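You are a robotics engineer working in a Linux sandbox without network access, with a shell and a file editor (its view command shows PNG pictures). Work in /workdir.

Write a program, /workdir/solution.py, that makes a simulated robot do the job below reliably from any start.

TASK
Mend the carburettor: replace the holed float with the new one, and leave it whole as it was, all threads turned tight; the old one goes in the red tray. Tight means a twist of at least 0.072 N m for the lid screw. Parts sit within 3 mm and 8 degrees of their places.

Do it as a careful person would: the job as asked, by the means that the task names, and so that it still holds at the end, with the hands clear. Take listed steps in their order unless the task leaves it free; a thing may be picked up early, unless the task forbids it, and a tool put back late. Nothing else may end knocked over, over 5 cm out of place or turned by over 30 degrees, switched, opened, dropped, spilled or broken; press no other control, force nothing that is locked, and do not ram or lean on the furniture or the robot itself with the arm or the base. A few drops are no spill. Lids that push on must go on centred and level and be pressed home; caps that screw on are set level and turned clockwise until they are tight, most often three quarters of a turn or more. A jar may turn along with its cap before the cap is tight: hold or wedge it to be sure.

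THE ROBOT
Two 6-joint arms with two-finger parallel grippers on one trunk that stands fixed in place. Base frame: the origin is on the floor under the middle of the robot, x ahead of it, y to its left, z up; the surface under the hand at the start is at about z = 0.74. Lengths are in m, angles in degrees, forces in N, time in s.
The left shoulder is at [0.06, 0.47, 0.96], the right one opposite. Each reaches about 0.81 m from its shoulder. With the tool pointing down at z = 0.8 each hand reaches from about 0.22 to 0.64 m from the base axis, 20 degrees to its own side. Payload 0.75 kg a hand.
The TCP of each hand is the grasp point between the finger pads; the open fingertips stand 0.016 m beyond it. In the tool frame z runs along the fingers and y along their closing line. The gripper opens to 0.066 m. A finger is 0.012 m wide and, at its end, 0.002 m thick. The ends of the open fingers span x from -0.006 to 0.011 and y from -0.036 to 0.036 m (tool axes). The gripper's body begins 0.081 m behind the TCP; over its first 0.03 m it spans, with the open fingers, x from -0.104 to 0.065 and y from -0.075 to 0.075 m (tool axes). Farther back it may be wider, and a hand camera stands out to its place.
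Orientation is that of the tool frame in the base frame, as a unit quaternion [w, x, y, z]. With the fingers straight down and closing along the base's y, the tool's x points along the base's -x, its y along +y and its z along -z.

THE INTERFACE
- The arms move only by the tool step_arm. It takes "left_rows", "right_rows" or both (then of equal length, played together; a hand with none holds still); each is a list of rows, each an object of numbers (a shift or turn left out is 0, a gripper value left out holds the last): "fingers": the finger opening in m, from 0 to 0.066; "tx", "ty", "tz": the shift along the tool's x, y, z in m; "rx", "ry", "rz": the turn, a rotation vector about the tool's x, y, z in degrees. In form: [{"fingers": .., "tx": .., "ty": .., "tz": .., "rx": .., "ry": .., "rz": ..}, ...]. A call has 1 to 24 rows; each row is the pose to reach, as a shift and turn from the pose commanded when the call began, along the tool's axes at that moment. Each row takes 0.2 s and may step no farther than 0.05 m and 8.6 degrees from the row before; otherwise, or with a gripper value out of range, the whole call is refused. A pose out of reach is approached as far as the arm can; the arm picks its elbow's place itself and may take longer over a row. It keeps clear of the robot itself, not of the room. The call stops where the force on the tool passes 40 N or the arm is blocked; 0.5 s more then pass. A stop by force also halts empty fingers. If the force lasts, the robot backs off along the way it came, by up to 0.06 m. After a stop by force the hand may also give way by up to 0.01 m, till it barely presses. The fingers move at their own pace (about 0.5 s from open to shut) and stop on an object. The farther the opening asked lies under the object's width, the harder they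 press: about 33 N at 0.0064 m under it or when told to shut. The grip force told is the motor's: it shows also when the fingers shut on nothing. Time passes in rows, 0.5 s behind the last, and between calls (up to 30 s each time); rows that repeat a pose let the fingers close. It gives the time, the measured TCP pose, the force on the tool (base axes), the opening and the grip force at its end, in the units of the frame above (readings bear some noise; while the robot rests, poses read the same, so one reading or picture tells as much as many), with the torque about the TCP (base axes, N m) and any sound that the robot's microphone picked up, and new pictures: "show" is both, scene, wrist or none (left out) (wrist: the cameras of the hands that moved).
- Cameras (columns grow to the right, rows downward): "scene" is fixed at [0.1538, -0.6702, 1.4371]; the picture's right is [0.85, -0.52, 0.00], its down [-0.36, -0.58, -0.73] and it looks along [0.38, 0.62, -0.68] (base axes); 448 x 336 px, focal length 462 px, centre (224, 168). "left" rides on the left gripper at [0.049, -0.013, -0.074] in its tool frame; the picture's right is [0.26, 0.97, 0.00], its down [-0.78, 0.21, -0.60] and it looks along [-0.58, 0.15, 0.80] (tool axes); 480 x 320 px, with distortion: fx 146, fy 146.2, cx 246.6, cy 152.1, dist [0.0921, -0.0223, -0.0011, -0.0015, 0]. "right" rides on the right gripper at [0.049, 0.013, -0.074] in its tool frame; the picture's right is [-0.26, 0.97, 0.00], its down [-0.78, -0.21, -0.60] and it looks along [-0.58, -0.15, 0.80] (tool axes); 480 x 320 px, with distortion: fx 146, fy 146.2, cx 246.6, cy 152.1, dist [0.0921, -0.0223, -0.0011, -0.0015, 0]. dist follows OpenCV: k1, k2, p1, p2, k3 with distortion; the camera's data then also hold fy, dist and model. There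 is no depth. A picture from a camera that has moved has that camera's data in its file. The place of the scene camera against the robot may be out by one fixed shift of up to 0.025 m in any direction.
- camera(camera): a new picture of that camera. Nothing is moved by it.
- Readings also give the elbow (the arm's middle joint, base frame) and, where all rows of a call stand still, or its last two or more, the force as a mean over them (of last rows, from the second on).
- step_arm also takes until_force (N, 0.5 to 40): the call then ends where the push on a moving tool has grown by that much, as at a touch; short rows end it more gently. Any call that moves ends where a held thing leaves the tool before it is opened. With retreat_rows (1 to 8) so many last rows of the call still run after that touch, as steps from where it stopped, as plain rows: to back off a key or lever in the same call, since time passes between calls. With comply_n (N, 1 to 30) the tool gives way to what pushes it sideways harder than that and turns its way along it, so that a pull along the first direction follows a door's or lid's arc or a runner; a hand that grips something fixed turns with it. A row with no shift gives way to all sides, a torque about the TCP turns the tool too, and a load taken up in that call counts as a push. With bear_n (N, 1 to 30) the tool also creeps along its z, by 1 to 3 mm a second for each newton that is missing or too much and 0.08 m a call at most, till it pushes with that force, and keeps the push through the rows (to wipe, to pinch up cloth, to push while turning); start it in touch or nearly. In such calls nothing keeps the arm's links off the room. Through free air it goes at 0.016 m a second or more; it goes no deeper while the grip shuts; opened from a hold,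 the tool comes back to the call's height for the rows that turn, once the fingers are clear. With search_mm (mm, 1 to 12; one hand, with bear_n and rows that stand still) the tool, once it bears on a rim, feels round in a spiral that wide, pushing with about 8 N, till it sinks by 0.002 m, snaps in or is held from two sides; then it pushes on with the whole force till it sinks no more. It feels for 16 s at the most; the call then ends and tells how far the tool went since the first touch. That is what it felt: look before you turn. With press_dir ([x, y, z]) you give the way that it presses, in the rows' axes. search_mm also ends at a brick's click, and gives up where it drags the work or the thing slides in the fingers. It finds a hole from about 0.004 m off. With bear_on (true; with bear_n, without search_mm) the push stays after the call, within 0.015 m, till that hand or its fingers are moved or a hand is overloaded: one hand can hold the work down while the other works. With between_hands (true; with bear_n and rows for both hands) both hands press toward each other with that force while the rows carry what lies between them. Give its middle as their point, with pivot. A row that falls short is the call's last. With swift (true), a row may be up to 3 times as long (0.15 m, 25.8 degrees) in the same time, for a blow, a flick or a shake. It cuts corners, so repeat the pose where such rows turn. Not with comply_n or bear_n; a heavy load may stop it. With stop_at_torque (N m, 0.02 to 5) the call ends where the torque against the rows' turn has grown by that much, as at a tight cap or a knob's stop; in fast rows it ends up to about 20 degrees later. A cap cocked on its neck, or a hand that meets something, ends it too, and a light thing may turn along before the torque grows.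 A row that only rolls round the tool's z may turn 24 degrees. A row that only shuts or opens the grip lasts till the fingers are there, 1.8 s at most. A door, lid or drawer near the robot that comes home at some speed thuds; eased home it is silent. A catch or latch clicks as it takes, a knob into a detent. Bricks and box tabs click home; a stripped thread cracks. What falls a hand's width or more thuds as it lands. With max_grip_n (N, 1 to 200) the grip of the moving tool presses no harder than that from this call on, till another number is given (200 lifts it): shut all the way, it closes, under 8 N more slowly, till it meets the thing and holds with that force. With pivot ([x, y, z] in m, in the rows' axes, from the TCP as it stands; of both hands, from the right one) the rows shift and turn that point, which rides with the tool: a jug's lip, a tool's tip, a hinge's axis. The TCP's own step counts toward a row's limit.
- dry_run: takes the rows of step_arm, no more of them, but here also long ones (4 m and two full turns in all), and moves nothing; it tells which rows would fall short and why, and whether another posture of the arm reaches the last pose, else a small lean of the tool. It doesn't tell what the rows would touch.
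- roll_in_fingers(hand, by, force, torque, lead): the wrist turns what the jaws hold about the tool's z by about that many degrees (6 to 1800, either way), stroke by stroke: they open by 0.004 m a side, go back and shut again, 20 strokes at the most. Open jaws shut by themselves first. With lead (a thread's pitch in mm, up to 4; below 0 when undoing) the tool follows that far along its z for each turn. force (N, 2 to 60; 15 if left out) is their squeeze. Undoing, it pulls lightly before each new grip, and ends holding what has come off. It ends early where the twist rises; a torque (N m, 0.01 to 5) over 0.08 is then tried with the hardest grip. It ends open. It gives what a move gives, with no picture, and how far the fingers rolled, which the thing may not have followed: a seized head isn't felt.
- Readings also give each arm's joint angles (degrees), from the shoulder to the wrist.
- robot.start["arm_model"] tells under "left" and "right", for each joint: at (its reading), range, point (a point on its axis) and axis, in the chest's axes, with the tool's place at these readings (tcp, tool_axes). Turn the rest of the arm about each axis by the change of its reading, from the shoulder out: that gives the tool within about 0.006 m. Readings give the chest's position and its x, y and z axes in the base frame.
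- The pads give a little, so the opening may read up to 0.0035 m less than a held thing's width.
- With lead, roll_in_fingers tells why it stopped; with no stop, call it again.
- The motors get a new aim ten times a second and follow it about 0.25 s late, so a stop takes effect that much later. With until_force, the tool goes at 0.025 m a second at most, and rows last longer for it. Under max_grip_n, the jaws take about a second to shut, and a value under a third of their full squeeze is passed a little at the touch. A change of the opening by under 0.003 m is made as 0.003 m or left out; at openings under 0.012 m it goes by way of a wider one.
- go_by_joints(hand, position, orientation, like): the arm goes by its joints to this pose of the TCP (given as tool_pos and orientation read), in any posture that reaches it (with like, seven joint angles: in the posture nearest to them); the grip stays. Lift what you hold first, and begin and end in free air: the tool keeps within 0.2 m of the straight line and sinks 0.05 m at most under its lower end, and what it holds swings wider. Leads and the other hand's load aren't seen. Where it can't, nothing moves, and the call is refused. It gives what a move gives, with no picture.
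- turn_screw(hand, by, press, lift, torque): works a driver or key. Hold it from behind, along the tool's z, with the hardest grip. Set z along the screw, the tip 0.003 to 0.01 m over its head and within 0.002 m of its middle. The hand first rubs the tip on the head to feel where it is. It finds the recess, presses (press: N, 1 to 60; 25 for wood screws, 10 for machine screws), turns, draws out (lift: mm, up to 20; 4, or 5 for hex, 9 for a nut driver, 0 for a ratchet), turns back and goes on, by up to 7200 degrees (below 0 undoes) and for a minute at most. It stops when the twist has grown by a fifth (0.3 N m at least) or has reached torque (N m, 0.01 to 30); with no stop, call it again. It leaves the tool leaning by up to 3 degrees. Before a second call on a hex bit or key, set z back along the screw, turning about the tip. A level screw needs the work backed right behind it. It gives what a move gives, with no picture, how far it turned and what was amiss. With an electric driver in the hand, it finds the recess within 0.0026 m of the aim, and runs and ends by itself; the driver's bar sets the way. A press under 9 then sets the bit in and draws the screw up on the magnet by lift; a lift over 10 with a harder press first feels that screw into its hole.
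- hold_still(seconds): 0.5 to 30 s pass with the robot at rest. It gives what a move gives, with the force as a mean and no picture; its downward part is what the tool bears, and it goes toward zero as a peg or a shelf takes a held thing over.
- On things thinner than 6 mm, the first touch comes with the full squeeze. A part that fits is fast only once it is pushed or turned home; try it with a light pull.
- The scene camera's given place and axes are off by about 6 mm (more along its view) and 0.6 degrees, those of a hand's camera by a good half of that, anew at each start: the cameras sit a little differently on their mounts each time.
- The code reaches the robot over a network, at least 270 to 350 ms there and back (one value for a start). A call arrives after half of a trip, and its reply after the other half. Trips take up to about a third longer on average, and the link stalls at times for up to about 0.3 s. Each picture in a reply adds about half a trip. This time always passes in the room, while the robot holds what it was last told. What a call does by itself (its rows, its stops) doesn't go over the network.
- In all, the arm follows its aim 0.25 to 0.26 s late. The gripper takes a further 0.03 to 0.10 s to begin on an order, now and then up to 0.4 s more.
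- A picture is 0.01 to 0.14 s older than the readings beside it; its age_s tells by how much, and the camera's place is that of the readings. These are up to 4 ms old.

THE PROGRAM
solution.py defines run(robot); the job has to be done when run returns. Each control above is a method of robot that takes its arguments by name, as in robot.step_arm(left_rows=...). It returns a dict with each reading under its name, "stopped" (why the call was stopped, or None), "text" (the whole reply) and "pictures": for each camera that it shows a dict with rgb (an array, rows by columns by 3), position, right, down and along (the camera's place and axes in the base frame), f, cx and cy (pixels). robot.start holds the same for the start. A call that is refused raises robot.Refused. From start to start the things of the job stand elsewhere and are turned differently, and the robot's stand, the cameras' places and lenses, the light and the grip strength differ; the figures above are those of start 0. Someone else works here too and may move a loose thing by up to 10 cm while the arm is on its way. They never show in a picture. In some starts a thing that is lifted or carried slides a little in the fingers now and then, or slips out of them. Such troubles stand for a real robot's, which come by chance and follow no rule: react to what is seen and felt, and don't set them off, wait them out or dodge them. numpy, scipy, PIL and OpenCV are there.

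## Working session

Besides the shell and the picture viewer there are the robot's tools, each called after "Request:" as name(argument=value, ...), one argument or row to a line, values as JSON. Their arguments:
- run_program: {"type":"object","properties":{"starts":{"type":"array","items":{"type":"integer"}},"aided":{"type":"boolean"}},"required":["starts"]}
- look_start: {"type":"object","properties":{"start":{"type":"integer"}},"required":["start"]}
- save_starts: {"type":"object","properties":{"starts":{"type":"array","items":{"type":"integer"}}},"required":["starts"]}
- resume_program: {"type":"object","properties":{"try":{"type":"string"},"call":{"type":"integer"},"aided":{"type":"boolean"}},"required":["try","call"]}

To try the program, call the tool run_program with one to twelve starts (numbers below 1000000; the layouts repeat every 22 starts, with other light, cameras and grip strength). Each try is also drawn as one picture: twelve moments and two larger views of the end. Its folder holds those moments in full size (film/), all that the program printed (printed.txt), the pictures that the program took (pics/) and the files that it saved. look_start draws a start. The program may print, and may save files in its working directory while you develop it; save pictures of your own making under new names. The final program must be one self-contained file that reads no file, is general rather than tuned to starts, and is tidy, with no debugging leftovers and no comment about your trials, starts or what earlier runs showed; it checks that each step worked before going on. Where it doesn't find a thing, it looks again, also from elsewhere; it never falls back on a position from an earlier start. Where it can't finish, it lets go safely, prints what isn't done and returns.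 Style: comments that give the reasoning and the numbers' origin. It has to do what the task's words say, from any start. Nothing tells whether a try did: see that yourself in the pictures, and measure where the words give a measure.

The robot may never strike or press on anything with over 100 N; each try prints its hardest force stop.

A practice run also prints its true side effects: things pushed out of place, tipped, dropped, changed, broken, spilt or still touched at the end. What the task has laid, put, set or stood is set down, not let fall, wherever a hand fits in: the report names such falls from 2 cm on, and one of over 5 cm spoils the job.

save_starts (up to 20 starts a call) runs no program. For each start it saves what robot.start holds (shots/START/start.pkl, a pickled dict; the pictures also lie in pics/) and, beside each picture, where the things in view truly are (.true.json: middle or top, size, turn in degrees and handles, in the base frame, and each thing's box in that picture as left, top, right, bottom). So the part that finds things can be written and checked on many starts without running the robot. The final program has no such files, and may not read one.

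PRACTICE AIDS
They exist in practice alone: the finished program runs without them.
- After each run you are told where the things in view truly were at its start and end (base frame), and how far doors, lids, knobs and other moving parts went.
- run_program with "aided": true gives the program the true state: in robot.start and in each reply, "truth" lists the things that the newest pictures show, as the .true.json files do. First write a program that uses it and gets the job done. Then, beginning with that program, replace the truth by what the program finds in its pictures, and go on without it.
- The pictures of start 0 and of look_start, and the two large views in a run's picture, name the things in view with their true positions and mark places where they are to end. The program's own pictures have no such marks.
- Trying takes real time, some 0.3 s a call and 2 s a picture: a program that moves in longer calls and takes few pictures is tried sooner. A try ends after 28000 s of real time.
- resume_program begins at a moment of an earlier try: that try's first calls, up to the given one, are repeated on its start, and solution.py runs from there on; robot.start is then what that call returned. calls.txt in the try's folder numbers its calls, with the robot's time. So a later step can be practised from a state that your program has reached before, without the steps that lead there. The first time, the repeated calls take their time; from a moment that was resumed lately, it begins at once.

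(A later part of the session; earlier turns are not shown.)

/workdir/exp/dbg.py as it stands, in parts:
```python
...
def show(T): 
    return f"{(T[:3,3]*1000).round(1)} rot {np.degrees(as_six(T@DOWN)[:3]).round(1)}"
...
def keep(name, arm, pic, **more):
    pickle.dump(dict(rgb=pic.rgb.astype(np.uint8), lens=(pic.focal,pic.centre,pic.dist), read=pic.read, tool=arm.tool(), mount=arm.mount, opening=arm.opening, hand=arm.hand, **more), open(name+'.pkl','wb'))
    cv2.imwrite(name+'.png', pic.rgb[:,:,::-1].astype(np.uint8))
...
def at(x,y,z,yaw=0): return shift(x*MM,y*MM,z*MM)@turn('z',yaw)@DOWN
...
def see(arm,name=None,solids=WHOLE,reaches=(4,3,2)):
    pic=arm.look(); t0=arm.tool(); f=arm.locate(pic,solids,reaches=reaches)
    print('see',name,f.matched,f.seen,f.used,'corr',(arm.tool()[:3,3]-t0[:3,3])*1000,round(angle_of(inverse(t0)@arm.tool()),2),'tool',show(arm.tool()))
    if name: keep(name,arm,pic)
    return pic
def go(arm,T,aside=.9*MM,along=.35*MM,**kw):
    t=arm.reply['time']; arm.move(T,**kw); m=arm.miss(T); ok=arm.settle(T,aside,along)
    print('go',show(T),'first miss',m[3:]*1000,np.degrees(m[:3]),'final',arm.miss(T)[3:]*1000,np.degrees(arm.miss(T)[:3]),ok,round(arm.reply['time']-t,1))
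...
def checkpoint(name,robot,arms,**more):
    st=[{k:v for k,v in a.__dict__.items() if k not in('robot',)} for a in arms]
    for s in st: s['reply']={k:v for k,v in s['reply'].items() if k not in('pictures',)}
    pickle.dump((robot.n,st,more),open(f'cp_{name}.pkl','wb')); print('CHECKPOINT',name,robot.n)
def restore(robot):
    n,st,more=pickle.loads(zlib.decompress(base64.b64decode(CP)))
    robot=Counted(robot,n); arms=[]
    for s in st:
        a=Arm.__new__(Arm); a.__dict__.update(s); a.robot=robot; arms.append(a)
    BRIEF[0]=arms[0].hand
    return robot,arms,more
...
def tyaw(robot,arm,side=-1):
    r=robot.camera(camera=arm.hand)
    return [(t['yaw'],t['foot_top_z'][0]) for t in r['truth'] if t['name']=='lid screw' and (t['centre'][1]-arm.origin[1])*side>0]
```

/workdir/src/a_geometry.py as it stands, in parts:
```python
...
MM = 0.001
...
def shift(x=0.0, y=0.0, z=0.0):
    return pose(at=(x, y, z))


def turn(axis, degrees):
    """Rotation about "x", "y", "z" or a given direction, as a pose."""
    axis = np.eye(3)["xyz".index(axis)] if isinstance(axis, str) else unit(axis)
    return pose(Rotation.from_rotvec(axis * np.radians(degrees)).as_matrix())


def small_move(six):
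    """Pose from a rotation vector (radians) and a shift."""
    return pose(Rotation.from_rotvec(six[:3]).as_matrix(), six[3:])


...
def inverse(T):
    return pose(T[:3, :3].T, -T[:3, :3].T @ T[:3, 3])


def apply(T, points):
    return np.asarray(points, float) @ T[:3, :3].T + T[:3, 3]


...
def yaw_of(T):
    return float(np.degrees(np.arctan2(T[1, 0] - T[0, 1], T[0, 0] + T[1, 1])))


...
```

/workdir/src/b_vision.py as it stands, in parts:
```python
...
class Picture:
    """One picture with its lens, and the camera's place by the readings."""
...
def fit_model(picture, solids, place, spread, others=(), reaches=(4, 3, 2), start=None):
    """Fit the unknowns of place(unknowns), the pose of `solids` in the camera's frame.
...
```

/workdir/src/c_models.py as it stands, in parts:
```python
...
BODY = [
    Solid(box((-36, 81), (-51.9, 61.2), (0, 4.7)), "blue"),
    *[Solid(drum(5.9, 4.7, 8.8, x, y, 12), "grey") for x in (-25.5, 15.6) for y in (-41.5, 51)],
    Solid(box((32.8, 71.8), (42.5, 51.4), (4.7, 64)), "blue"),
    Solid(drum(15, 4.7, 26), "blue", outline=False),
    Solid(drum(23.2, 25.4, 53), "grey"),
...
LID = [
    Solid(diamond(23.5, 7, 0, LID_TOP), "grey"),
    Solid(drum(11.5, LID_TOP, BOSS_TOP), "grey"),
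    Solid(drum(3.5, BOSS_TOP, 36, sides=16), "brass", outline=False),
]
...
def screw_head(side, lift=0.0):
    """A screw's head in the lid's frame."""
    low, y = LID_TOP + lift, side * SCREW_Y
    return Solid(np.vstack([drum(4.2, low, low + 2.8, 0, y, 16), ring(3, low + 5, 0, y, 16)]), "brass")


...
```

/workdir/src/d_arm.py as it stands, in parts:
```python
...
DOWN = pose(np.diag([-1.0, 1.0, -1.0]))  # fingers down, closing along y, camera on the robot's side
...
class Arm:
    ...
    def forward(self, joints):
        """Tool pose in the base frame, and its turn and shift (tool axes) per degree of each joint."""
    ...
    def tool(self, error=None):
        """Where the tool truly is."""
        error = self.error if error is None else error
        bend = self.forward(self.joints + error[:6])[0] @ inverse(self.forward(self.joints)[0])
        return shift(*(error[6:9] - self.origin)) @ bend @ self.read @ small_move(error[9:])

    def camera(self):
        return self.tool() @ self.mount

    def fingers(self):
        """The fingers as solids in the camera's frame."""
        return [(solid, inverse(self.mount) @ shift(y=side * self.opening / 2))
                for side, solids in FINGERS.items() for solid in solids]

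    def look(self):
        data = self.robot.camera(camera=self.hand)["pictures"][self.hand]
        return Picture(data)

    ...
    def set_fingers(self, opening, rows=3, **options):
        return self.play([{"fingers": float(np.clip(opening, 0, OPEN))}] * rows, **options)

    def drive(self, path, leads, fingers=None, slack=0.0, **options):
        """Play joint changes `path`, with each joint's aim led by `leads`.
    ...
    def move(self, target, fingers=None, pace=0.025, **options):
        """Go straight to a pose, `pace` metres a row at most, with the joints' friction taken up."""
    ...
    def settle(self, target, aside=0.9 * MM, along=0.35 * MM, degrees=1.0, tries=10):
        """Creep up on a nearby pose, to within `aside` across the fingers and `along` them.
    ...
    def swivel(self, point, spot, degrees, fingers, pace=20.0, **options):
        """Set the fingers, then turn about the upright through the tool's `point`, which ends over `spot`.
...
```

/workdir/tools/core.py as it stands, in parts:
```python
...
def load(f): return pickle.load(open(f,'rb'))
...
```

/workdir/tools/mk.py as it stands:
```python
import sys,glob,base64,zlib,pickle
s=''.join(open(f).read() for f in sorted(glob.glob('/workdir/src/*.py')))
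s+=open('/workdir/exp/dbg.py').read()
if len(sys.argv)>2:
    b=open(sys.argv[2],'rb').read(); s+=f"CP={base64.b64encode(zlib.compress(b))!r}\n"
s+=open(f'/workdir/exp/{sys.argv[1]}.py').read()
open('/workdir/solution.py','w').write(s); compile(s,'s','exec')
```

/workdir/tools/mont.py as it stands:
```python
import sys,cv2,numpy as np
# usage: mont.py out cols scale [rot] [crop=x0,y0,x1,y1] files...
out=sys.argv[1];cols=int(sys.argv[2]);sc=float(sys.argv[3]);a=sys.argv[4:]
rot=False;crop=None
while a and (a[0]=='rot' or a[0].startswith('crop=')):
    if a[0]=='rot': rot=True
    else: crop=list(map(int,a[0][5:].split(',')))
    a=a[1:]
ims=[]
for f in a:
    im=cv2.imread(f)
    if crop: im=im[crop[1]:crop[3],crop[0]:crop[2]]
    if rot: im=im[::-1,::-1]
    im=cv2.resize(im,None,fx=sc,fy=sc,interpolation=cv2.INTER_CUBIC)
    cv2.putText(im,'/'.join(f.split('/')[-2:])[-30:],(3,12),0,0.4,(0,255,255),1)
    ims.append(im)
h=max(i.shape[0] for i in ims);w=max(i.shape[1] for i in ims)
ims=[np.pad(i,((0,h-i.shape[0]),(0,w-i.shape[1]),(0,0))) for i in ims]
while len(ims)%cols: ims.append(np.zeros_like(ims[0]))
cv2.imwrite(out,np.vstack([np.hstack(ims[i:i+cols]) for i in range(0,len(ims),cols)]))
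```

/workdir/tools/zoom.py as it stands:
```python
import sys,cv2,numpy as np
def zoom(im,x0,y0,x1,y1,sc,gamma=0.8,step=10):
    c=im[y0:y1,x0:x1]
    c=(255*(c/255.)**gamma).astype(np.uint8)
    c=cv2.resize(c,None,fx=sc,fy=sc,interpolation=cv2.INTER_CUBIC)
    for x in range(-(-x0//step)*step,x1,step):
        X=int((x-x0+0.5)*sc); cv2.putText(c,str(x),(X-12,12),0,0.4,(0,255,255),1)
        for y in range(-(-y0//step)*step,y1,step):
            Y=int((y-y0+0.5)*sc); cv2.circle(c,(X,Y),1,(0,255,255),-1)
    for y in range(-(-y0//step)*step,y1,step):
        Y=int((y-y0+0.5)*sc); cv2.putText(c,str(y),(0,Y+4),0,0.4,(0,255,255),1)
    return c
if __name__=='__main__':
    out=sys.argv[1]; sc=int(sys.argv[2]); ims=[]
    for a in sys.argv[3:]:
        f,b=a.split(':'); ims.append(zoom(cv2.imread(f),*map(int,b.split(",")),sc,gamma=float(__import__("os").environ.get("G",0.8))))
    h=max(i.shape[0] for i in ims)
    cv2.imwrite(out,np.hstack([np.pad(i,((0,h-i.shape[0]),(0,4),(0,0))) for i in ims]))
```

View /workdir/view/z.png

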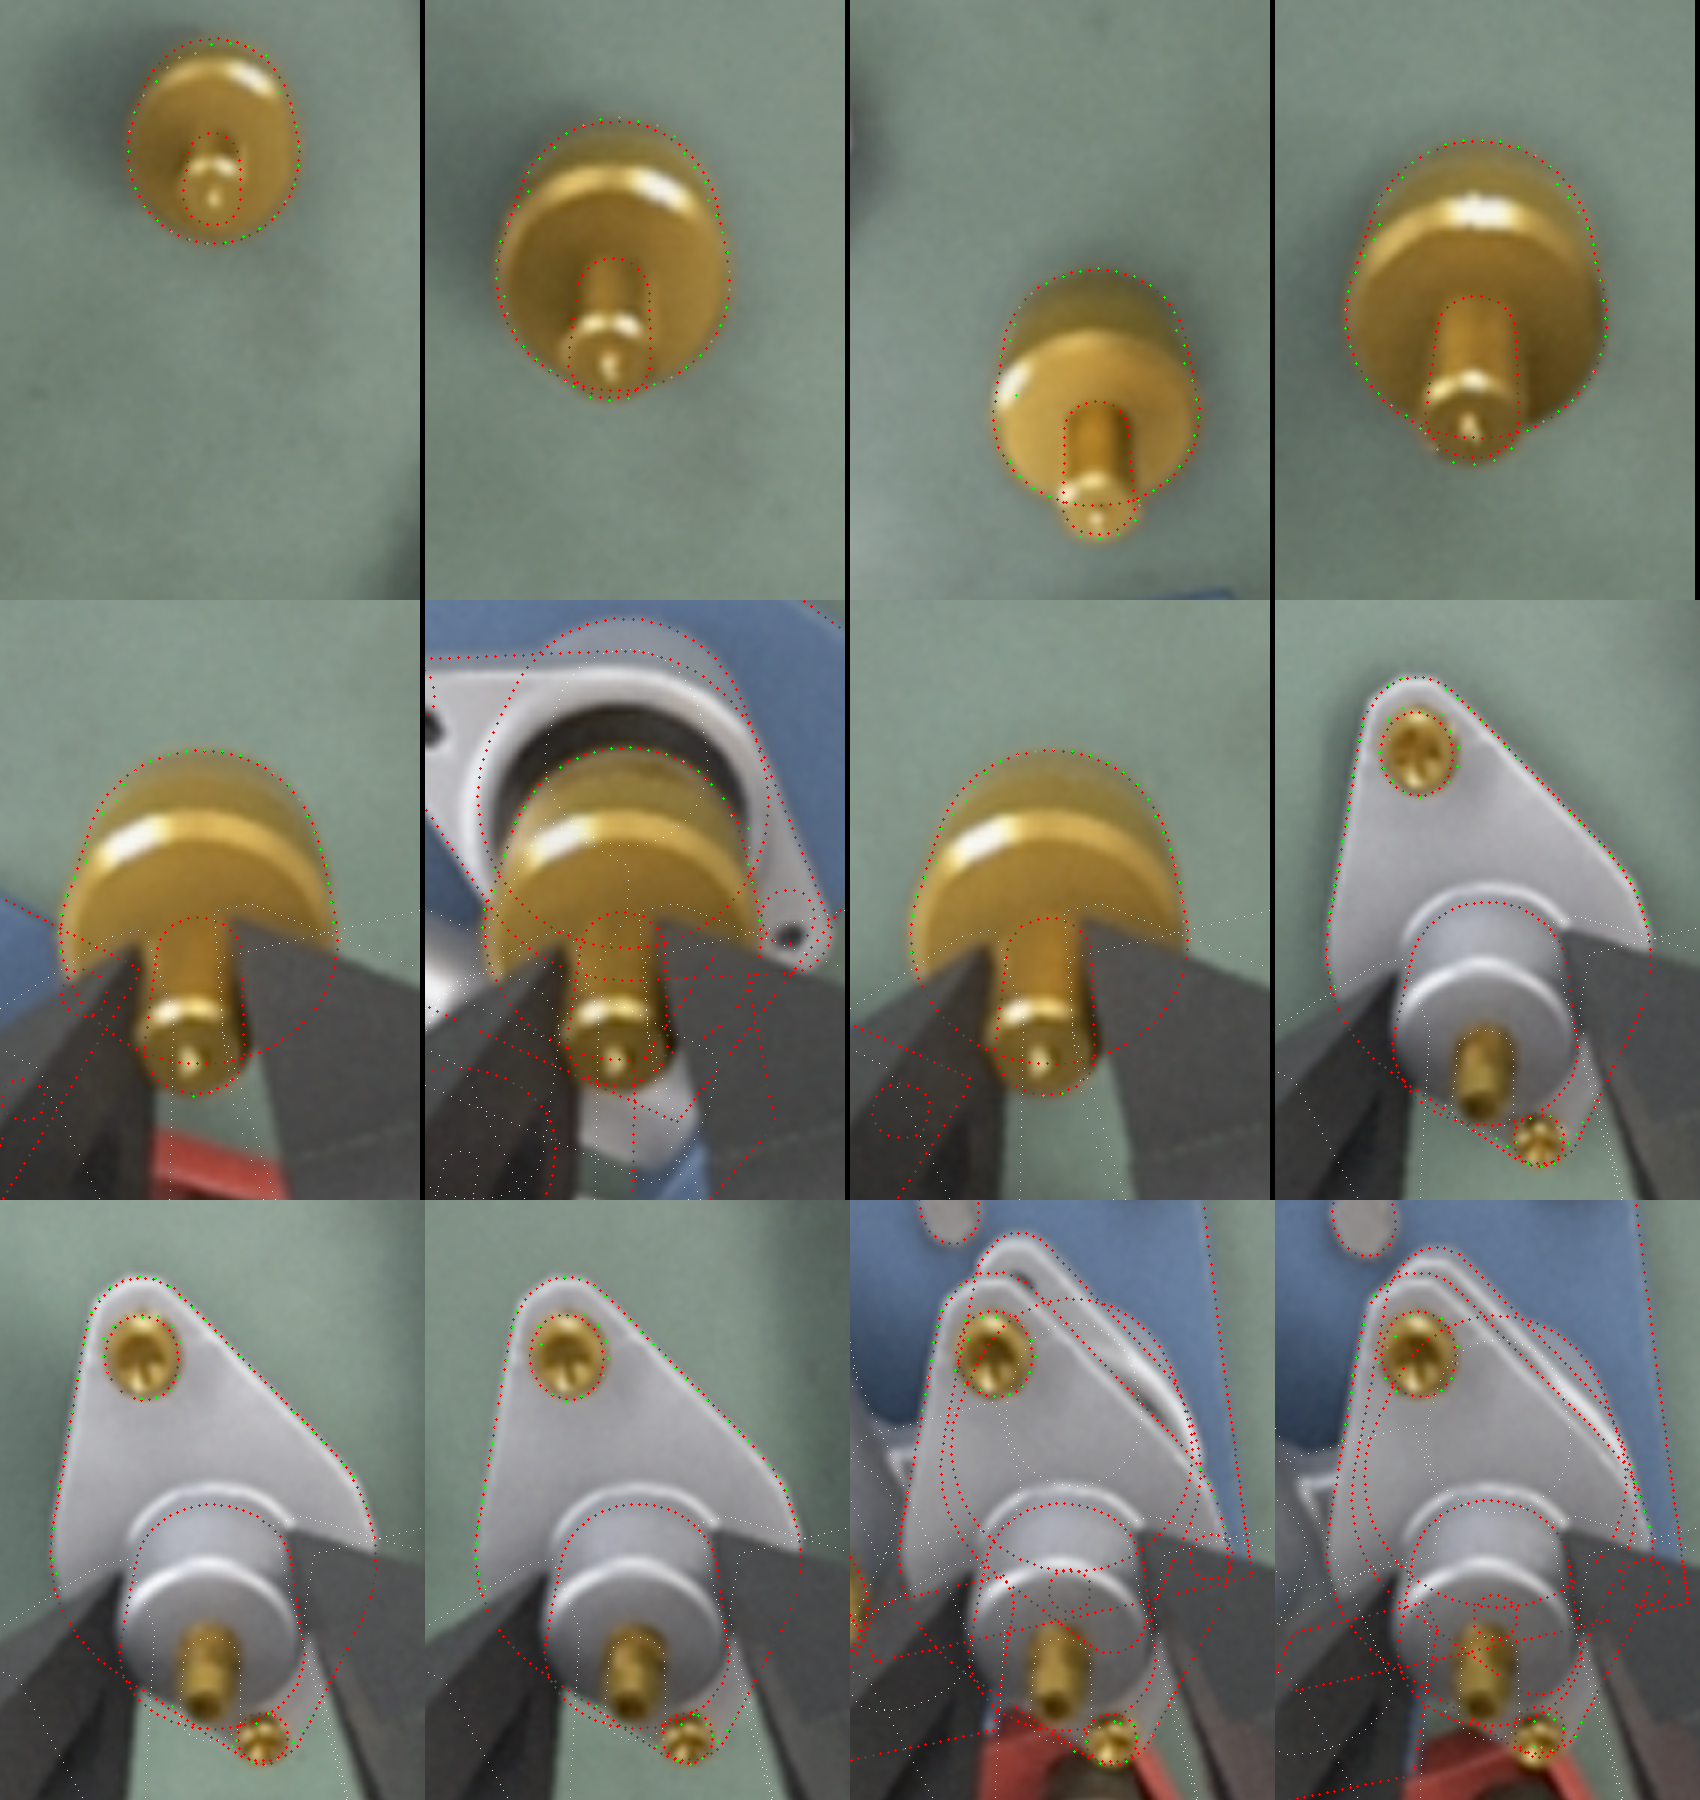

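```bash
cd /workdir && cat > exp/e20.py <<'E'
def line(robot,A,pic=None):
    r=robot.camera(camera=A.hand)
    if pic: keep(pic,A,Picture(r['pictures'][A.hand]))
    out=[];c=None;n=0
    for t in r['truth']:
        if 'lid' in t['name'] and 'centre' in t:
            p=((np.array(t['centre'])-A.origin)*1000).round(0)
            out.append(f"{t['name'][-5:]} {p} y{t['yaw']} t{t['tilt']} f{round(t['foot_top_z'][0]*1000-740)}")
            if 'chamber' in t['name']: c=p
            else: n+=p[2]>50
    print('  ',(apply(A.tool(),[2*MM,0,12*MM])*1000).round(1),A.reply.get('sound') or '',' | '.join(out))
    return c,n
def inhand(A,pic):
    M=inverse(A.mount); S=LID+[screw_head(-1,-1),screw_head(1,-1)]
    H=lambda v:shift(.002,0,.011)@shift(v[0],v[1],v[2])@small_move(np.r_[v[3],v[4],v[5],0,0,0])@DOWN@turn('z',-90)@shift(z=-.017)
    f=fit_model(pic,S,lambda v:M@H(v),[.002,.0004,.002,.005,.05,.05],A.fingers()+[(s,inverse(A.camera())) for s in BODY])
    print('   hold',f.values[:3]*1000,np.degrees(f.values[3:]),f.matched,f.seen)
    return H(f.values)
def run(robot):
    robot,(A,B),_=restore(robot)
    rng=np.random.default_rng(1)
    L=lambda z,x=0,y=0,yaw=90: at(x,y,z,yaw)@shift(x=-2*MM)
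    A.move(L(130,-151,-17),fingers=.04); see(A,None,BODY); A.move(L(60,-151,-17)); see(A,None,BODY); go(A,L(32,-151,-17))
    A.set_fingers(0,2,max_grip_n=200); line(robot,A)
    A.move(L(60,-151,-17))
    for k in range(14):
        print('CYCLE',k)
        A.move(L(135,-110,0)); H=inhand(A,A.look()); line(robot,A)
        A.move(L(135)); A.move(L(112)); see(A,None,BODY)
        T=shift(z=(64+10)*MM)@inverse(H); A.move(shift(z=2*MM)@T); see(A,None,BODY)
        t=A.reply['time']; ok=A.settle(T,.6*MM,.9*MM,tries=25); print(ok,round(A.reply['time']-t)); line(robot,A)
        A.set_fingers(.030,2); A.move(L(112)); see(A,f'd{k}'); c,n=line(robot,A)
        if n<2: return
        if k==13: break
        A.move(L(98)); A.settle(L(92.5),.7*MM,.8*MM,tries=20); A.set_fingers(0,2); line(robot,A); A.move(L(135),pace=.025); c,n=line(robot,A)
        if n<2: return
    checkpoint('lidon',robot,[A,B])
    P=np.array([3,0,14])*MM; S=np.array([0,-31*MM])
    T=lambda z,yaw=90: at(0,-31,z,yaw)@shift(x=-3*MM)
    A.move(L(130)); A.move(T(130),fingers=.016); A.move(T(102)); see(A,'s0'); go(A,T(90)); see(A,'s1')
    for k in range(30):
        z=max(87,89.5-.2*k)
        A.swivel(P,S,135-yaw_of(A.tool()@DOWN),.014); A.settle(T(z,135),1.2*MM,.6*MM)
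        r=A.swivel(P,S,-90,0,max_grip_n=20,stop_at_torque=.03); print(k,A.opening,show(A.tool()),r['stopped'],tyaw(robot,A,-1))
        if r['stopped']: break
E
python tools/mk.py e20 runs/017_start0/cp_down.pkl
```

```text
(no output)
```

Request:
resume_program(
  try="017_start0",
  call=276,
  aided=true,
)

```text
start 0: the program ran to its end; ended at 575 s after 46 calls; force stops 0; side effects: none; picture: runs/024_start0/film.png
truly, at the start (base frame, m): new float middle [0.333, -0.094, 0.766], turned -22.0 degrees; float chamber lid middle [0.433, -0.14, 0.821], turned -90.0 degrees; lid screw middle [0.433, -0.171, 0.806], turned -90.0 degrees; red tray top [0.479, 0.005, 0.744], turned -81.0 degrees; red tray middle [0.479, 0.005, 0.751], turned 99.0 degrees; cross screwdriver middle [0.312, -0.281, 0.755], turned 67.0 degrees; screw block middle [0.494, -0.257, 0.746], turned -110.0 degrees; carburettor leaflet middle [0.652, -0.156, 0.873], turned -89.0 degrees; finned head middle [0.348, -0.5, 0.755], turned -90.0 degrees; new barrel middle [0.506, -0.515, 0.778], turned -90.0 degrees
truly, at the end (base frame, m): new float middle [0.333, -0.094, 0.766], turned -22.0 degrees; float chamber lid middle [0.433, -0.14, 0.821], turned -91.0 degrees; lid screw middle [0.433, -0.171, 0.81], turned -101.0 degrees; red tray top [0.479, 0.005, 0.744], turned -81.0 degrees; screw block middle [0.494, -0.257, 0.746], turned -110.0 degrees; red tray middle [0.479, 0.005, 0.751], turned 99.0 degrees; carburettor leaflet middle [0.652, -0.156, 0.873], turned -89.0 degrees; cross screwdriver middle [0.312, -0.281, 0.755], turned 67.0 degrees; new barrel middle [0.506, -0.515, 0.778], turned -90.0 degrees
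see None 111 127 True corr [-0.59  3.35  0.89] 0.3 tool [-152.4   -9.9  131.9] rot [-0.1 -0.4 90.4]
see None 109 117 True corr [-0.05  1.08 -0.71] 0.3 tool [-150.9  -11.    62.3] rot [-0.1 -0.4 90.1]
go [-151.  -15.   32.] rot [ 0.  0. 90.] first miss [-0.01  0.7   1.47] [-0.16  0.23 -0.15] final [ 0.79 -0.21 -0.18] [0.21 0.33 0.23] True 4.8
   [-150.9  -15.2   19.7]  r lid [-151.  -16.   21.] y-90.0 t0 f0 | screw [-151.   15.    8.] y177.0 t0 f0 | screw [-151.  -48.    8.] y-100.0 t0 f0
CYCLE 0
   hold [-0.31 -0.38 -0.53] [0.06 2.68 0.12] 63 74
   [-110.6   -1.9  122.2]  r lid [-110.   -3.  123.] y-90.0 t1 f102 | screw [-110.   29.  108.] y176.0 t1 f101 | screw [-111.  -34.  109.] y-101.0 t1 f101
see None 134 165 True corr [-0.34  0.42 -0.89] 0.29 tool [ -0.    2.3 110.4] rot [ 0.4  0.2 89.9]
see None 145 170 True corr [ 0.12 -0.07  0.14] 0.07 tool [ 0.   0.6 99.9] rot [ 2.3 -1.6 90. ]
True 2
   [ 0.1 -0.1 89.9]  r lid [ 0. -1. 91.] y-90.0 t2 f69 | screw [ 0. 31. 78.] y177.0 t2 f70 | screw [  0. -31.  76.] y-100.0 t2 f68
see d0 177 191 True corr [ 0.06 -0.01  0.  ] 0.13 tool [ -0.4   1.1 112.3] rot [ 0.6  0.2 90.4]
   [ -0.5  -0.9 100.3]  r lid [ 0.  0. 81.] y-90.0 t0 f60 | screw [ 0. 31. 70.] y177.0 t0 f63 | screw [  0. -31.  70.] y-100.0 t0 f63
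   [ 0.1  0.3 80.4]  r lid [ 0.  0. 81.] y-89.0 t0 f60 | screw [ 0. 31. 70.] y177.0 t0 f63 | screw [  0. -31.  70.] y-100.0 t0 f63
   [ -0.7   0.6 120.6]  r lid [ -1.   0. 121.] y-90.0 t2 f99 | screw [  0.  31. 106.] y177.0 t2 f98 | screw [  0. -31. 107.] y-101.0 t2 f100
CYCLE 1
   hold [-0.69 -0.3  -0.34] [ 0.04  2.5  -0.08] 57 72
   [-110.    -0.7  124.8]  r lid [-110.   -1.  125.] y-90.0 t1 f102 | screw [-109.   30.  109.] y177.0 t1 f102 | screw [-109.  -32.  111.] y-100.0 t1 f103
see None 137 166 True corr [-0.33  0.25 -0.28] 0.17 tool [ -0.5   2.6 111. ] rot [ 0.1 -0.  90.1]
see None 147 169 True corr [ 0.08  0.03 -0.04] 0.09 tool [ -0.8   0.2 101.3] rot [ 2.  -1.6 89.8]
True 2
   [ 0.2 -0.7 89.1]  r lid [ 0. -1. 89.] y-90.0 t1 f67 | screw [ 1. 31. 75.] y176.0 t1 f68 | screw [  0. -31.  74.] y-101.0 t1 f66
see d1 175 194 True corr [ 0.11 -0.23  0.  ] 0.09 tool [ -0.6   1.9 113.3] rot [ 0.2 -0.  90.4]
   [ -0.6  -0.1 101.3]  r lid [ 0.  0. 81.] y-91.0 t0 f60 | screw [  0. -31.  70.] y-101.0 t0 f63
```

```bash
cd /workdir && grep -v "^see" runs/024_start0/printed.txt | cut -c1-170 | head -70
```

```text
go [-151.  -15.   32.] rot [ 0.  0. 90.] first miss [-0.01  0.7   1.47] [-0.16  0.23 -0.15] final [ 0.79 -0.21 -0.18] [0.21 0.33 0.23] True 4.8
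   [-150.9  -15.2   19.7]  r lid [-151.  -16.   21.] y-90.0 t0 f0 | screw [-151.   15.    8.] y177.0 t0 f0 | screw [-151.  -48.    8.] y-100.0 t0 f0
CYCLE 0
   hold [-0.31 -0.38 -0.53] [0.06 2.68 0.12] 63 74
   [-110.6   -1.9  122.2]  r lid [-110.   -3.  123.] y-90.0 t1 f102 | screw [-110.   29.  108.] y176.0 t1 f101 | screw [-111.  -34.  109.] y-101.0 t1 f101
True 2
   [ 0.1 -0.1 89.9]  r lid [ 0. -1. 91.] y-90.0 t2 f69 | screw [ 0. 31. 78.] y177.0 t2 f70 | screw [  0. -31.  76.] y-100.0 t2 f68
   [ -0.5  -0.9 100.3]  r lid [ 0.  0. 81.] y-90.0 t0 f60 | screw [ 0. 31. 70.] y177.0 t0 f63 | screw [  0. -31.  70.] y-100.0 t0 f63
   [ 0.1  0.3 80.4]  r lid [ 0.  0. 81.] y-89.0 t0 f60 | screw [ 0. 31. 70.] y177.0 t0 f63 | screw [  0. -31.  70.] y-100.0 t0 f63
   [ -0.7   0.6 120.6]  r lid [ -1.   0. 121.] y-90.0 t2 f99 | screw [  0.  31. 106.] y177.0 t2 f98 | screw [  0. -31. 107.] y-101.0 t2 f100
CYCLE 1
   hold [-0.69 -0.3  -0.34] [ 0.04  2.5  -0.08] 57 72
   [-110.    -0.7  124.8]  r lid [-110.   -1.  125.] y-90.0 t1 f102 | screw [-109.   30.  109.] y177.0 t1 f102 | screw [-109.  -32.  111.] y-100.0 t1 f103
True 2
   [ 0.2 -0.7 89.1]  r lid [ 0. -1. 89.] y-90.0 t1 f67 | screw [ 1. 31. 75.] y176.0 t1 f68 | screw [  0. -31.  74.] y-101.0 t1 f66
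   [ -0.6  -0.1 101.3]  r lid [ 0.  0. 81.] y-91.0 t0 f60 | screw [  0. -31.  70.] y-101.0 t0 f63
```

```bash
cd /workdir && python tools/zoom.py view/z.png 3 runs/024_start0/d0.png:100,0,380,220 runs/024_start0/d1.png:100,0,380,220; python tools/mont.py view/m.png 2 2 runs/024_start0/d1.png $(ls runs/024_start0/film/* | tail -1)
```

```text
(no output)
```

View /workdir/view/z.png

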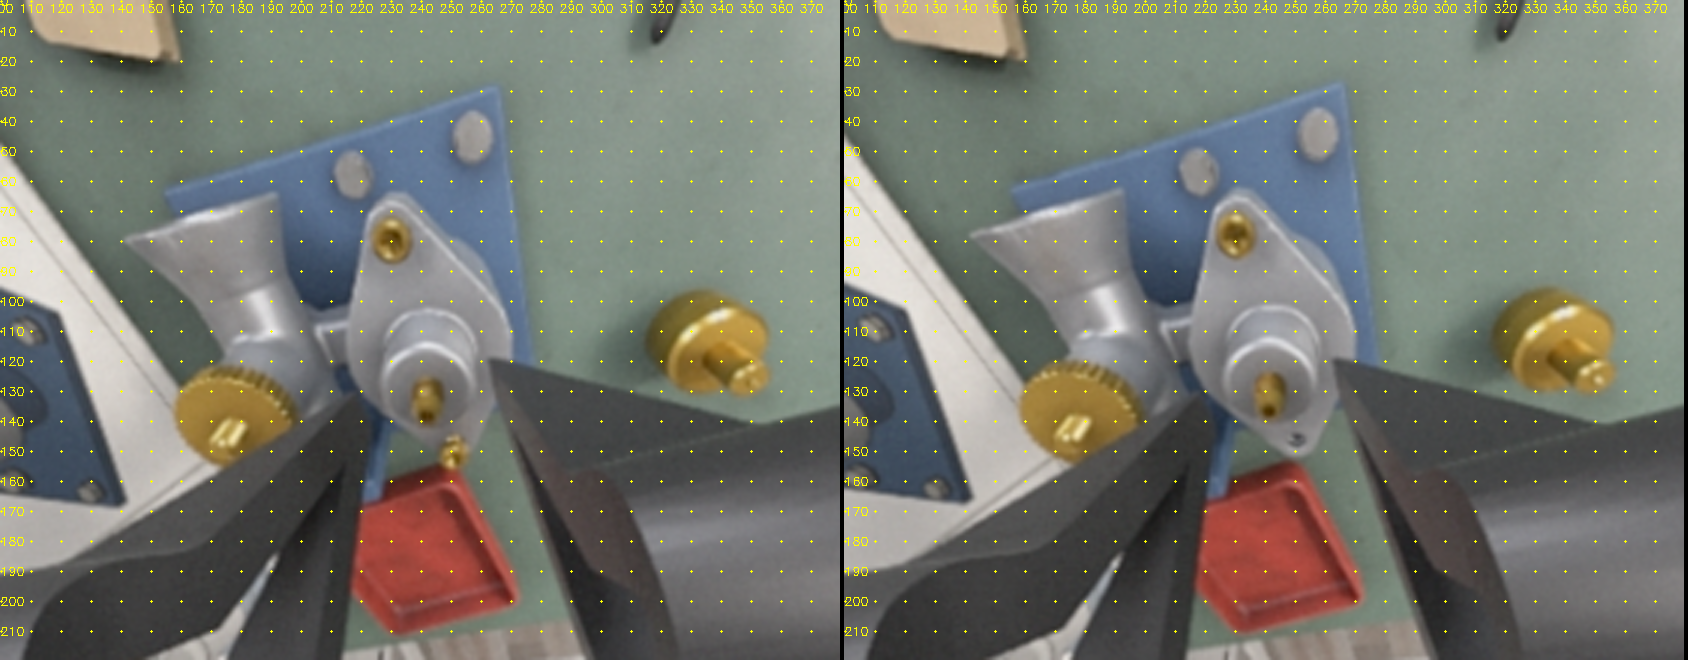

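View /workdir/runs/024_start0/film.png

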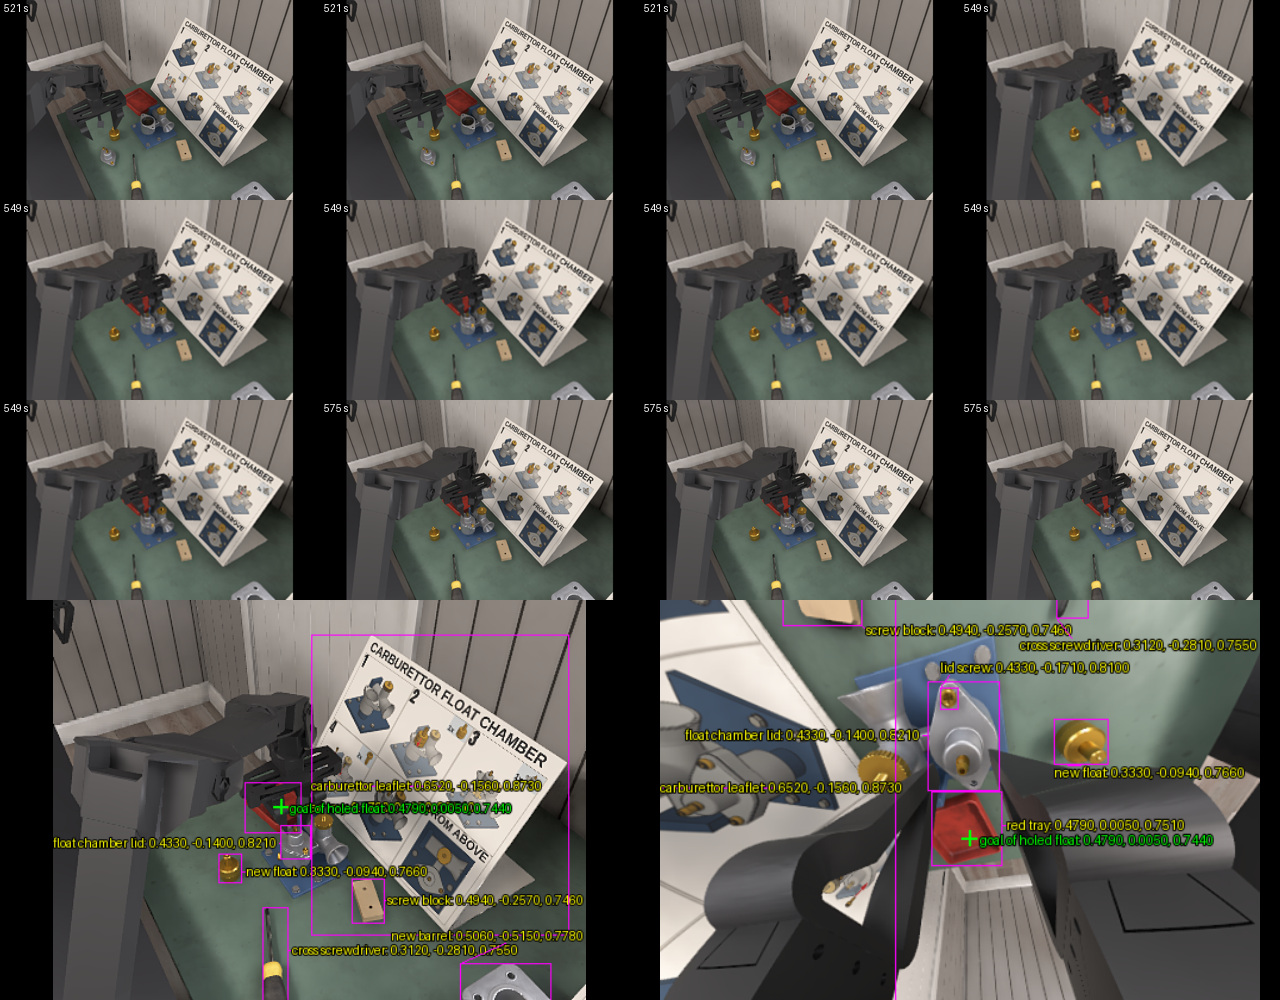

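```bash
cd /workdir && python - <<'E'
import pickle,numpy as np,cv2
np.set_printoptions(precision=2,suppress=True,linewidth=250)
D=pickle.load(open('runs/022_start0/D.pkl','rb'))
for j in (0,1,2):
    d=[x for x in D if x[0]==f'j{j}']
    G=np.cumsum([x[2] for x in d],0)
    print('driving',j)
    for k in range(6): print(k,G[:,k])
    print('read wrist',np.array([x[4][4] for x in d]))
E
```

```text
driving 0
0 [-0.    0.    0.   -0.01  0.   -0.01  0.17  0.19  0.37  0.54  0.67  0.8   0.92  1.07  1.04  1.04  1.04  1.07  1.07  1.03  0.95  0.56  0.56  0.48  0.4   0.4   0.2   0.13  0.11  0.11  0.13  0.17  0.11  0.14  0.27  0.41  0.58  0.58  0.67  0.86  0.96
  1.04]
1 [0.01 0.07 0.07 0.05 0.11 0.08 0.17 0.17 0.09 0.21 0.13 0.16 0.15 0.12 0.23 0.23 0.23 0.25 0.25 0.25 0.22 0.25 0.25 0.23 0.23 0.23 0.26 0.26 0.28 0.38 0.41 0.34 0.44 0.44 0.44 0.37 0.35 0.35 0.35 0.34 0.37 0.38]
2 [ 0.01 -0.16 -0.16 -0.13 -0.35 -0.21 -0.38 -0.37 -0.32 -0.58 -0.37 -0.39 -0.42 -0.33 -0.44 -0.44 -0.44 -0.46 -0.46 -0.47 -0.42 -0.51 -0.51 -0.46 -0.48 -0.48 -0.54 -0.44 -0.45 -0.74 -0.79 -0.65 -0.74 -0.73 -0.81 -0.67 -0.62 -0.62 -0.64 -0.62 -0.69
 -0.65]
3 [-0.    0.    0.    0.    0.01  0.25  0.25  0.25  0.25  0.26  0.14  0.14  0.14  0.03  0.15  0.15  0.15  0.03  0.03  0.03  0.02  0.14  0.14  0.14  0.13  0.13  0.13  0.    0.    0.01  0.02 -0.1   0.25  0.13  0.14  0.14  0.14  0.14  0.15  0.02  0.03
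  0.03]
4 [-0.01  0.2   0.2   0.19  0.36  0.24  0.43  0.43  0.23  0.61  0.37  0.38  0.41  0.26  0.37  0.37  0.37  0.37  0.37  0.37  0.34  0.4   0.4   0.36  0.26  0.26  0.28  0.41  0.51  0.81  0.84  0.67  0.76  0.76  0.84  0.66  0.65  0.65  0.67  0.66  0.71
  0.66]
5 [ 0.   -0.01 -0.01 -0.02  0.05 -0.19 -0.26 -0.25 -0.3  -0.15 -0.13 -0.16 -0.21 -0.01 -0.08 -0.08 -0.08 -0.02 -0.02 -0.06 -0.13 -0.08 -0.08 -0.16 -0.23 -0.23 -0.11 -0.22 -0.24 -0.19 -0.01  0.24 -0.02  0.05 -0.07  0.    0.01  0.01  0.01 -0.    0.01
 -0.06]
read wrist [71.7 71.8 71.8 71.8 71.9 71.9 71.9 71.9 72.  72.  72.  72.  72.  71.9 71.9 71.9 71.9 71.9 71.9 71.9 71.9 71.9 71.9 71.9 71.7 71.7 71.7 72.  72.2 72.3 72.3 72.3 72.3 72.3 72.3 72.3 72.3 72.3 72.3 72.3 72.3 72.3]
driving 1
0 [ 0.02  0.03  0.04  0.04  0.04  0.03  0.04  0.02  0.04 -0.01  0.04  0.05 -0.02  0.    0.02  0.02  0.02 -0.03  0.02  0.03  0.03  0.02  0.03 -0.01  0.03  0.02  0.05  0.04  0.04  0.04  0.04  0.02  0.    0.    0.03  0.04  0.   -0.    0.04  0.01  0.03
  0.02]
1 [0.02 0.06 0.19 0.19 0.74 0.76 0.77 0.83 1.19 1.19 1.44 1.6  1.71 1.94 2.13 2.15 2.17 2.15 2.11 2.17 2.24 2.16 2.14 2.   1.9  1.8  1.6  1.38 1.37 1.39 1.43 1.4  1.37 1.38 1.41 1.33 1.34 1.32 1.32 1.58 1.98 2.05]
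2 [-0.03 -0.04  0.    0.06 -0.11 -0.13 -0.11 -0.01  0.01  0.06 -0.05  0.01 -0.04  0.08 -0.08 -0.13 -0.14 -0.23 -0.34 -0.37 -0.51 -0.38 -0.35 -0.35 -0.41 -0.34 -0.43 -0.34 -0.35 -0.35 -0.42 -0.34 -0.29 -0.3  -0.38 -0.25 -0.25 -0.22 -0.22 -0.35 -0.46
 -0.42]
3 [ 0.   -0.    0.11  0.11  0.1   0.1   0.1   0.1   0.09  0.21  0.08  0.08  0.19  0.19  0.07  0.07  0.08  0.2   0.08  0.07  0.08  0.08  0.08  0.08 -0.04  0.08  0.09  0.1   0.1   0.1   0.1   0.1   0.1   0.1  -0.03  0.09 -0.03 -0.03 -0.02  0.09  0.08
  0.08]
4 [-0.1  -0.25 -0.19 -0.49  0.05  0.06 -0.21 -0.37 -0.06 -0.34 -0.13 -0.   -0.3  -0.3   0.12  0.26  0.15  0.25  0.29 -0.19  0.09  0.17  0.16  0.06  0.11  0.14 -0.02  0.23  0.24 -0.01 -0.08  0.09  0.07 -0.04 -0.34 -0.17 -0.06 -0.08 -0.07 -0.2   0.08
  0.09]
5 [ 0.03  0.04 -0.14 -0.12 -0.13 -0.14 -0.12 -0.13 -0.1  -0.17 -0.17 -0.15 -0.25 -0.2  -0.17 -0.17 -0.01 -0.1  -0.03 -0.16 -0.17 -0.18 -0.17 -0.21 -0.14 -0.2  -0.02 -0.04 -0.04 -0.11 -0.03 -0.05  0.01  0.02  0.02 -0.27 -0.18 -0.19 -0.06 -0.05 -0.18
 -0.19]
read wrist [72.2 71.9 72.  71.8 72.3 72.2 72.  71.9 72.2 72.  72.1 72.3 71.9 72.1 72.3 72.4 72.3 72.4 72.5 72.1 72.2 72.4 72.5 72.3 72.3 72.4 72.2 72.5 72.5 72.2 72.  72.3 72.3 72.2 71.8 72.1 72.3 72.3 72.3 72.  72.2 72.3]
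driving 2
0 [ 0.01 -0.02 -0.02 -0.01 -0.01 -0.02 -0.   -0.01  0.02  0.01  0.01  0.01 -0.01 -0.   -0.   -0.01  0.01 -0.02 -0.01 -0.01  0.   -0.03 -0.03 -0.02 -0.02 -0.01  0.   -0.01 -0.01 -0.02  0.03  0.03  0.03 -0.01 -0.01  0.04  0.   -0.01 -0.01 -0.01 -0.01
 -0.  ]
1 [0.08 0.2  0.15 0.19 0.21 0.24 0.18 0.19 0.16 0.19 0.26 0.13 0.19 0.15 0.15 0.34 0.33 0.31 0.37 0.37 0.4  0.4  0.4  0.41 0.37 0.45 0.41 0.37 0.43 0.46 0.42 0.41 0.41 0.46 0.4  0.36 0.35 0.33 0.34 0.39 0.36 0.29]
2 [0.04 0.02 0.2  0.13 0.15 0.33 0.8  0.73 0.93 1.1  0.97 1.58 1.58 1.79 1.79 1.58 1.66 1.75 1.65 1.65 1.3  1.28 1.19 1.07 0.81 0.44 0.48 0.41 0.16 0.12 0.21 0.36 0.34 0.24 0.46 0.64 0.75 1.5  1.5  1.4  1.54 2.18]
3 [-0.   -0.01 -0.01 -0.01 -0.01 -0.01 -0.02 -0.02 -0.02 -0.03 -0.02 -0.04 -0.04 -0.04 -0.04 -0.04 -0.04 -0.04 -0.04 -0.04 -0.03 -0.04 -0.04 -0.03 -0.03 -0.02 -0.02 -0.02 -0.01 -0.01 -0.13 -0.02 -0.01  0.1   0.1  -0.02  0.09  0.07  0.08  0.08  0.08
  0.06]
4 [-0.01  0.12 -0.24  0.14  0.1   0.   -0.17  0.12  0.06 -0.14  0.16 -0.22 -0.05 -0.22 -0.22  0.15  0.31  0.23 -0.06 -0.06  0.26  0.04  0.02  0.02  0.09  0.38  0.03  0.03  0.22  0.01 -0.27 -0.42  0.17  0.34 -0.05  0.04  0.06 -0.44  0.23  0.28  0.06
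 -0.4 ]
5 [ 0.01 -0.02  0.01 -0.   -0.    0.01  0.14  0.11  0.16  0.08  0.06  0.1   0.08  0.11  0.11  0.16  0.17  0.16  0.18  0.18  0.15  0.05  0.13  0.13  0.11  0.1   0.13  0.11  0.1   0.17  0.27  0.09  0.14  0.05  0.07  0.17  0.1   0.06  0.12  0.11  0.12
  0.18]
read wrist [72.3 72.4 72.1 72.4 72.3 72.3 72.2 72.5 72.4 72.2 72.3 72.1 72.4 72.3 72.3 72.4 72.7 72.7 72.3 72.3 72.6 72.3 72.4 72.4 72.4 72.6 72.3 72.4 72.5 72.2 72.1 71.9 72.5 72.5 72.3 72.4 72.4 72.  72.7 72.6 72.4 72. ]
```

```bash
cd /workdir && python - <<'E'
s=open('exp/e20.py').read()
s=s[:s.index('def run(')]+'''
def dip(A,depth,rows,fingers=None,**o):
    # shoulder and wrist pitch only
    T=A.tool(); sl=A.forward(A.joints+A.error[:6])[1]; J=T[:3,:3]@sl[3:]
    c=np.zeros(6); c[[1,4]]=np.linalg.lstsq(J[:,[1,4]],[0,0,-depth],rcond=None)[0]
    lead=A.lead.copy(); lead[[1,4]]=A.DEAD_BAND[[1,4]]*np.sign(c[[1,4]])
    return A.drive([c*k/rows for k in range(rows+1)],[lead]*(rows+1),fingers,**o)
def run(robot):
    robot,(A,B),_=restore(robot)
    L=lambda z,x=0,y=0,yaw=90: at(x,y,z,yaw)@shift(x=-2*MM)
    A.move(L(130,-151,-17),fingers=.04); see(A,None,BODY); A.move(L(60,-151,-17)); see(A,None,BODY); go(A,L(32,-151,-17))
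    A.set_fingers(0,2,max_grip_n=200); line(robot,A)
    A.move(L(60,-151,-17)); A.move(L(135,-110,0)); A.move(L(135)); see(A,None,BODY)
    for g in (8,4,2,1):
        A.set_fingers(0,4,max_grip_n=g); print(g,A.grip,A.opening); A.move(L(125)); A.move(L(135)); line(robot,A)
    A.set_fingers(0,4,max_grip_n=200)
    foot=lambda: apply(A.tool(),[2*MM,0,33*MM])*1000
    for name,f in [('move2',lambda d:A.move(shift(z=-d)@A.tool(),pace=.002)),('move6',lambda d:A.move(shift(z=-d)@A.tool(),pace=.006)),('dip5',lambda d:dip(A,d,5)),('dip2',lambda d:dip(A,d,2))]:
        E=[]
        for k in range(10):
            A.move(L(140)); A.move(L(130)); A.settle(L(128),.6*MM,.9*MM,tries=12); a=foot(); d=(5,7)[k%2]; f(d*MM); e=foot()-a+(0,0,d)
            E.append([(e[0]+e[1])*.707,(e[1]-e[0])*.707,e[2]])
        E=np.array(E); print(name,'mean',E.mean(0),'sd',E.std(0)); print(E.T)
'''
open('exp/e21.py','w').write(s)
E
python tools/mk.py e21 runs/017_start0/cp_down.pkl
```

```text
(no output)
```

Request:
resume_program(
  try="017_start0",
  call=276,
  aided=true,
)

```text
start 0: the program ran to its end; ended at 999 s after 342 calls; force stops 0; side effects: cb lid is still touched; picture: runs/025_start0/film.png
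truly, at the start (base frame, m): new float middle [0.333, -0.094, 0.766], turned -22.0 degrees; float chamber lid middle [0.433, -0.14, 0.821], turned -90.0 degrees; lid screw middle [0.433, -0.171, 0.806], turned -90.0 degrees; red tray top [0.479, 0.005, 0.744], turned -81.0 degrees; red tray middle [0.479, 0.005, 0.751], turned 99.0 degrees; cross screwdriver middle [0.312, -0.281, 0.755], turned 67.0 degrees; screw block middle [0.494, -0.257, 0.746], turned -110.0 degrees; carburettor leaflet middle [0.652, -0.156, 0.873], turned -89.0 degrees; finned head middle [0.348, -0.5, 0.755], turned -90.0 degrees; new barrel middle [0.506, -0.515, 0.778], turned -90.0 degrees
truly, at the end (base frame, m): new float middle [0.333, -0.094, 0.766], turned -22.0 degrees; float chamber lid middle [0.432, -0.14, 0.84], turned -93.0 degrees; lid screw middle [0.433, -0.109, 0.825], turned 174.0 degrees; lid screw middle [0.431, -0.171, 0.826], turned -103.0 degrees; holed float middle [0.433, -0.14, 0.795], turned -90.0 degrees; red tray top [0.479, 0.005, 0.744], turned -81.0 degrees; screw block middle [0.494, -0.257, 0.746], turned -110.0 degrees; red tray middle [0.479, 0.005, 0.751], turned 99.0 degrees; carburettor leaflet middle [0.652, -0.156, 0.873], turned -89.0 degrees; cross screwdriver middle [0.312, -0.281, 0.755], turned 67.0 degrees; new barrel middle [0.506, -0.515, 0.778], turned -90.0 degrees
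see None 111 127 True corr [-0.59  3.35  0.89] 0.3 tool [-152.4   -9.9  131.9] rot [-0.1 -0.4 90.4]
see None 109 115 True corr [-0.08  1.04 -0.69] 0.28 tool [-150.9  -11.1   62.6] rot [-0.1 -0.3 90.1]
go [-151.  -15.   32.] rot [ 0.  0. 90.] first miss [-0.14  0.58  1.3 ] [-0.15  0.21 -0.15] final [ 0.33 -0.28  0.18] [0.38 0.32 0.2 ] True 7.2
   [-151.3  -16.5   20.3]  r lid [-152.  -17.   21.] y-90.0 t1 f0 | screw [-151.   15.    8.] y177.0 t0 f0 | screw [-151.  -48.    8.] y-100.0 t0 f0
see None 131 166 True corr [-0.18 -0.15 -0.38] 0.22 tool [ -0.5   2.7 132.7] rot [ 0.1  0.3 90. ]
8 7.8 0.023
   [ -1.2  -0.9 118.1]  r lid [ -1.  -1. 119.] y-90.0 t1 f97 | screw [ -1.  30. 104.] y177.0 t1 f96 | screw [ -1. -32. 105.] y-100.0 t1 f97
4 3.8 0.0234
   [  0.6  -0.1 121.4]  r lid [  1.   0. 122.] y-90.0 t1 f100 | screw [  1.  31. 107.] y176.0 t1 f100 | screw [  0. -31. 108.] y-101.0 t1 f100
2 3.9 0.0234
   [ -0.2   0.2 121.3]  r lid [  0.   0. 122.] y-90.0 t1 f100 | screw [  0.  31. 107.] y177.0 t1 f99 | screw [ -1. -31. 108.] y-100.0 t1 f100
1 3.6 0.0234
   [  0.1   0.2 123.7]  r lid [  0.   0. 124.] y-90.0 t1 f103 | screw [  0.  31. 109.] y177.0 t1 f102 | screw [  0. -31. 110.] y-100.0 t1 f102
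move2 mean [-0.61  0.05 -0.74] sd [0.93 0.41 1.27]
[[ 0.86 -2.18 -1.72 -1.09  0.73 -0.64 -1.04 -0.7   0.11 -0.46]
 [-0.03 -0.23  0.05  0.16 -0.89  0.4   0.31 -0.25  0.67  0.28]
 [ 1.24 -0.5  -1.58  0.18  0.76 -0.93 -3.26 -2.09 -0.42 -0.79]]
move6 mean [-0.42 -0.11 -0.09] sd [1.17 0.73 1.08]
[[ 0.61 -1.58  0.03  1.17 -0.37 -0.64 -1.05  0.31  0.38 -3.07]
 [ 0.65 -0.76 -0.55 -1.33  1.39 -0.02 -0.67 -0.06  0.21  0.05]
 [ 0.26  0.77  0.09  2.02  0.72 -1.36 -0.89 -0.56 -0.09 -1.9 ]]
dip5 mean [ 0.68 -0.09  0.05] sd [0.87 0.51 1.07]
[[ 0.8   0.9   0.92 -0.13  1.35 -0.98  2.05  1.67 -0.02  0.27]
 [-0.01 -0.28 -0.06  0.68 -0.45  0.64 -0.15 -0.46  0.31 -1.09]
 [ 0.39 -0.86 -0.02 -1.54  0.89 -0.58  2.56  0.36 -0.03 -0.61]]
dip2 mean [ 0.61 -0.12  0.65] sd [1.42 0.47 1.41]
[[ 1.59 -0.69  1.2   1.91  3.58 -0.94 -1.18  0.74  0.15 -0.31]
 [-1.12  0.17 -0.04 -0.27 -0.64 -0.    0.25 -0.15  0.71 -0.12]
 [ 0.64 -1.24  0.9   0.97  3.77  1.23 -1.79  0.43  1.02  0.61]]
```

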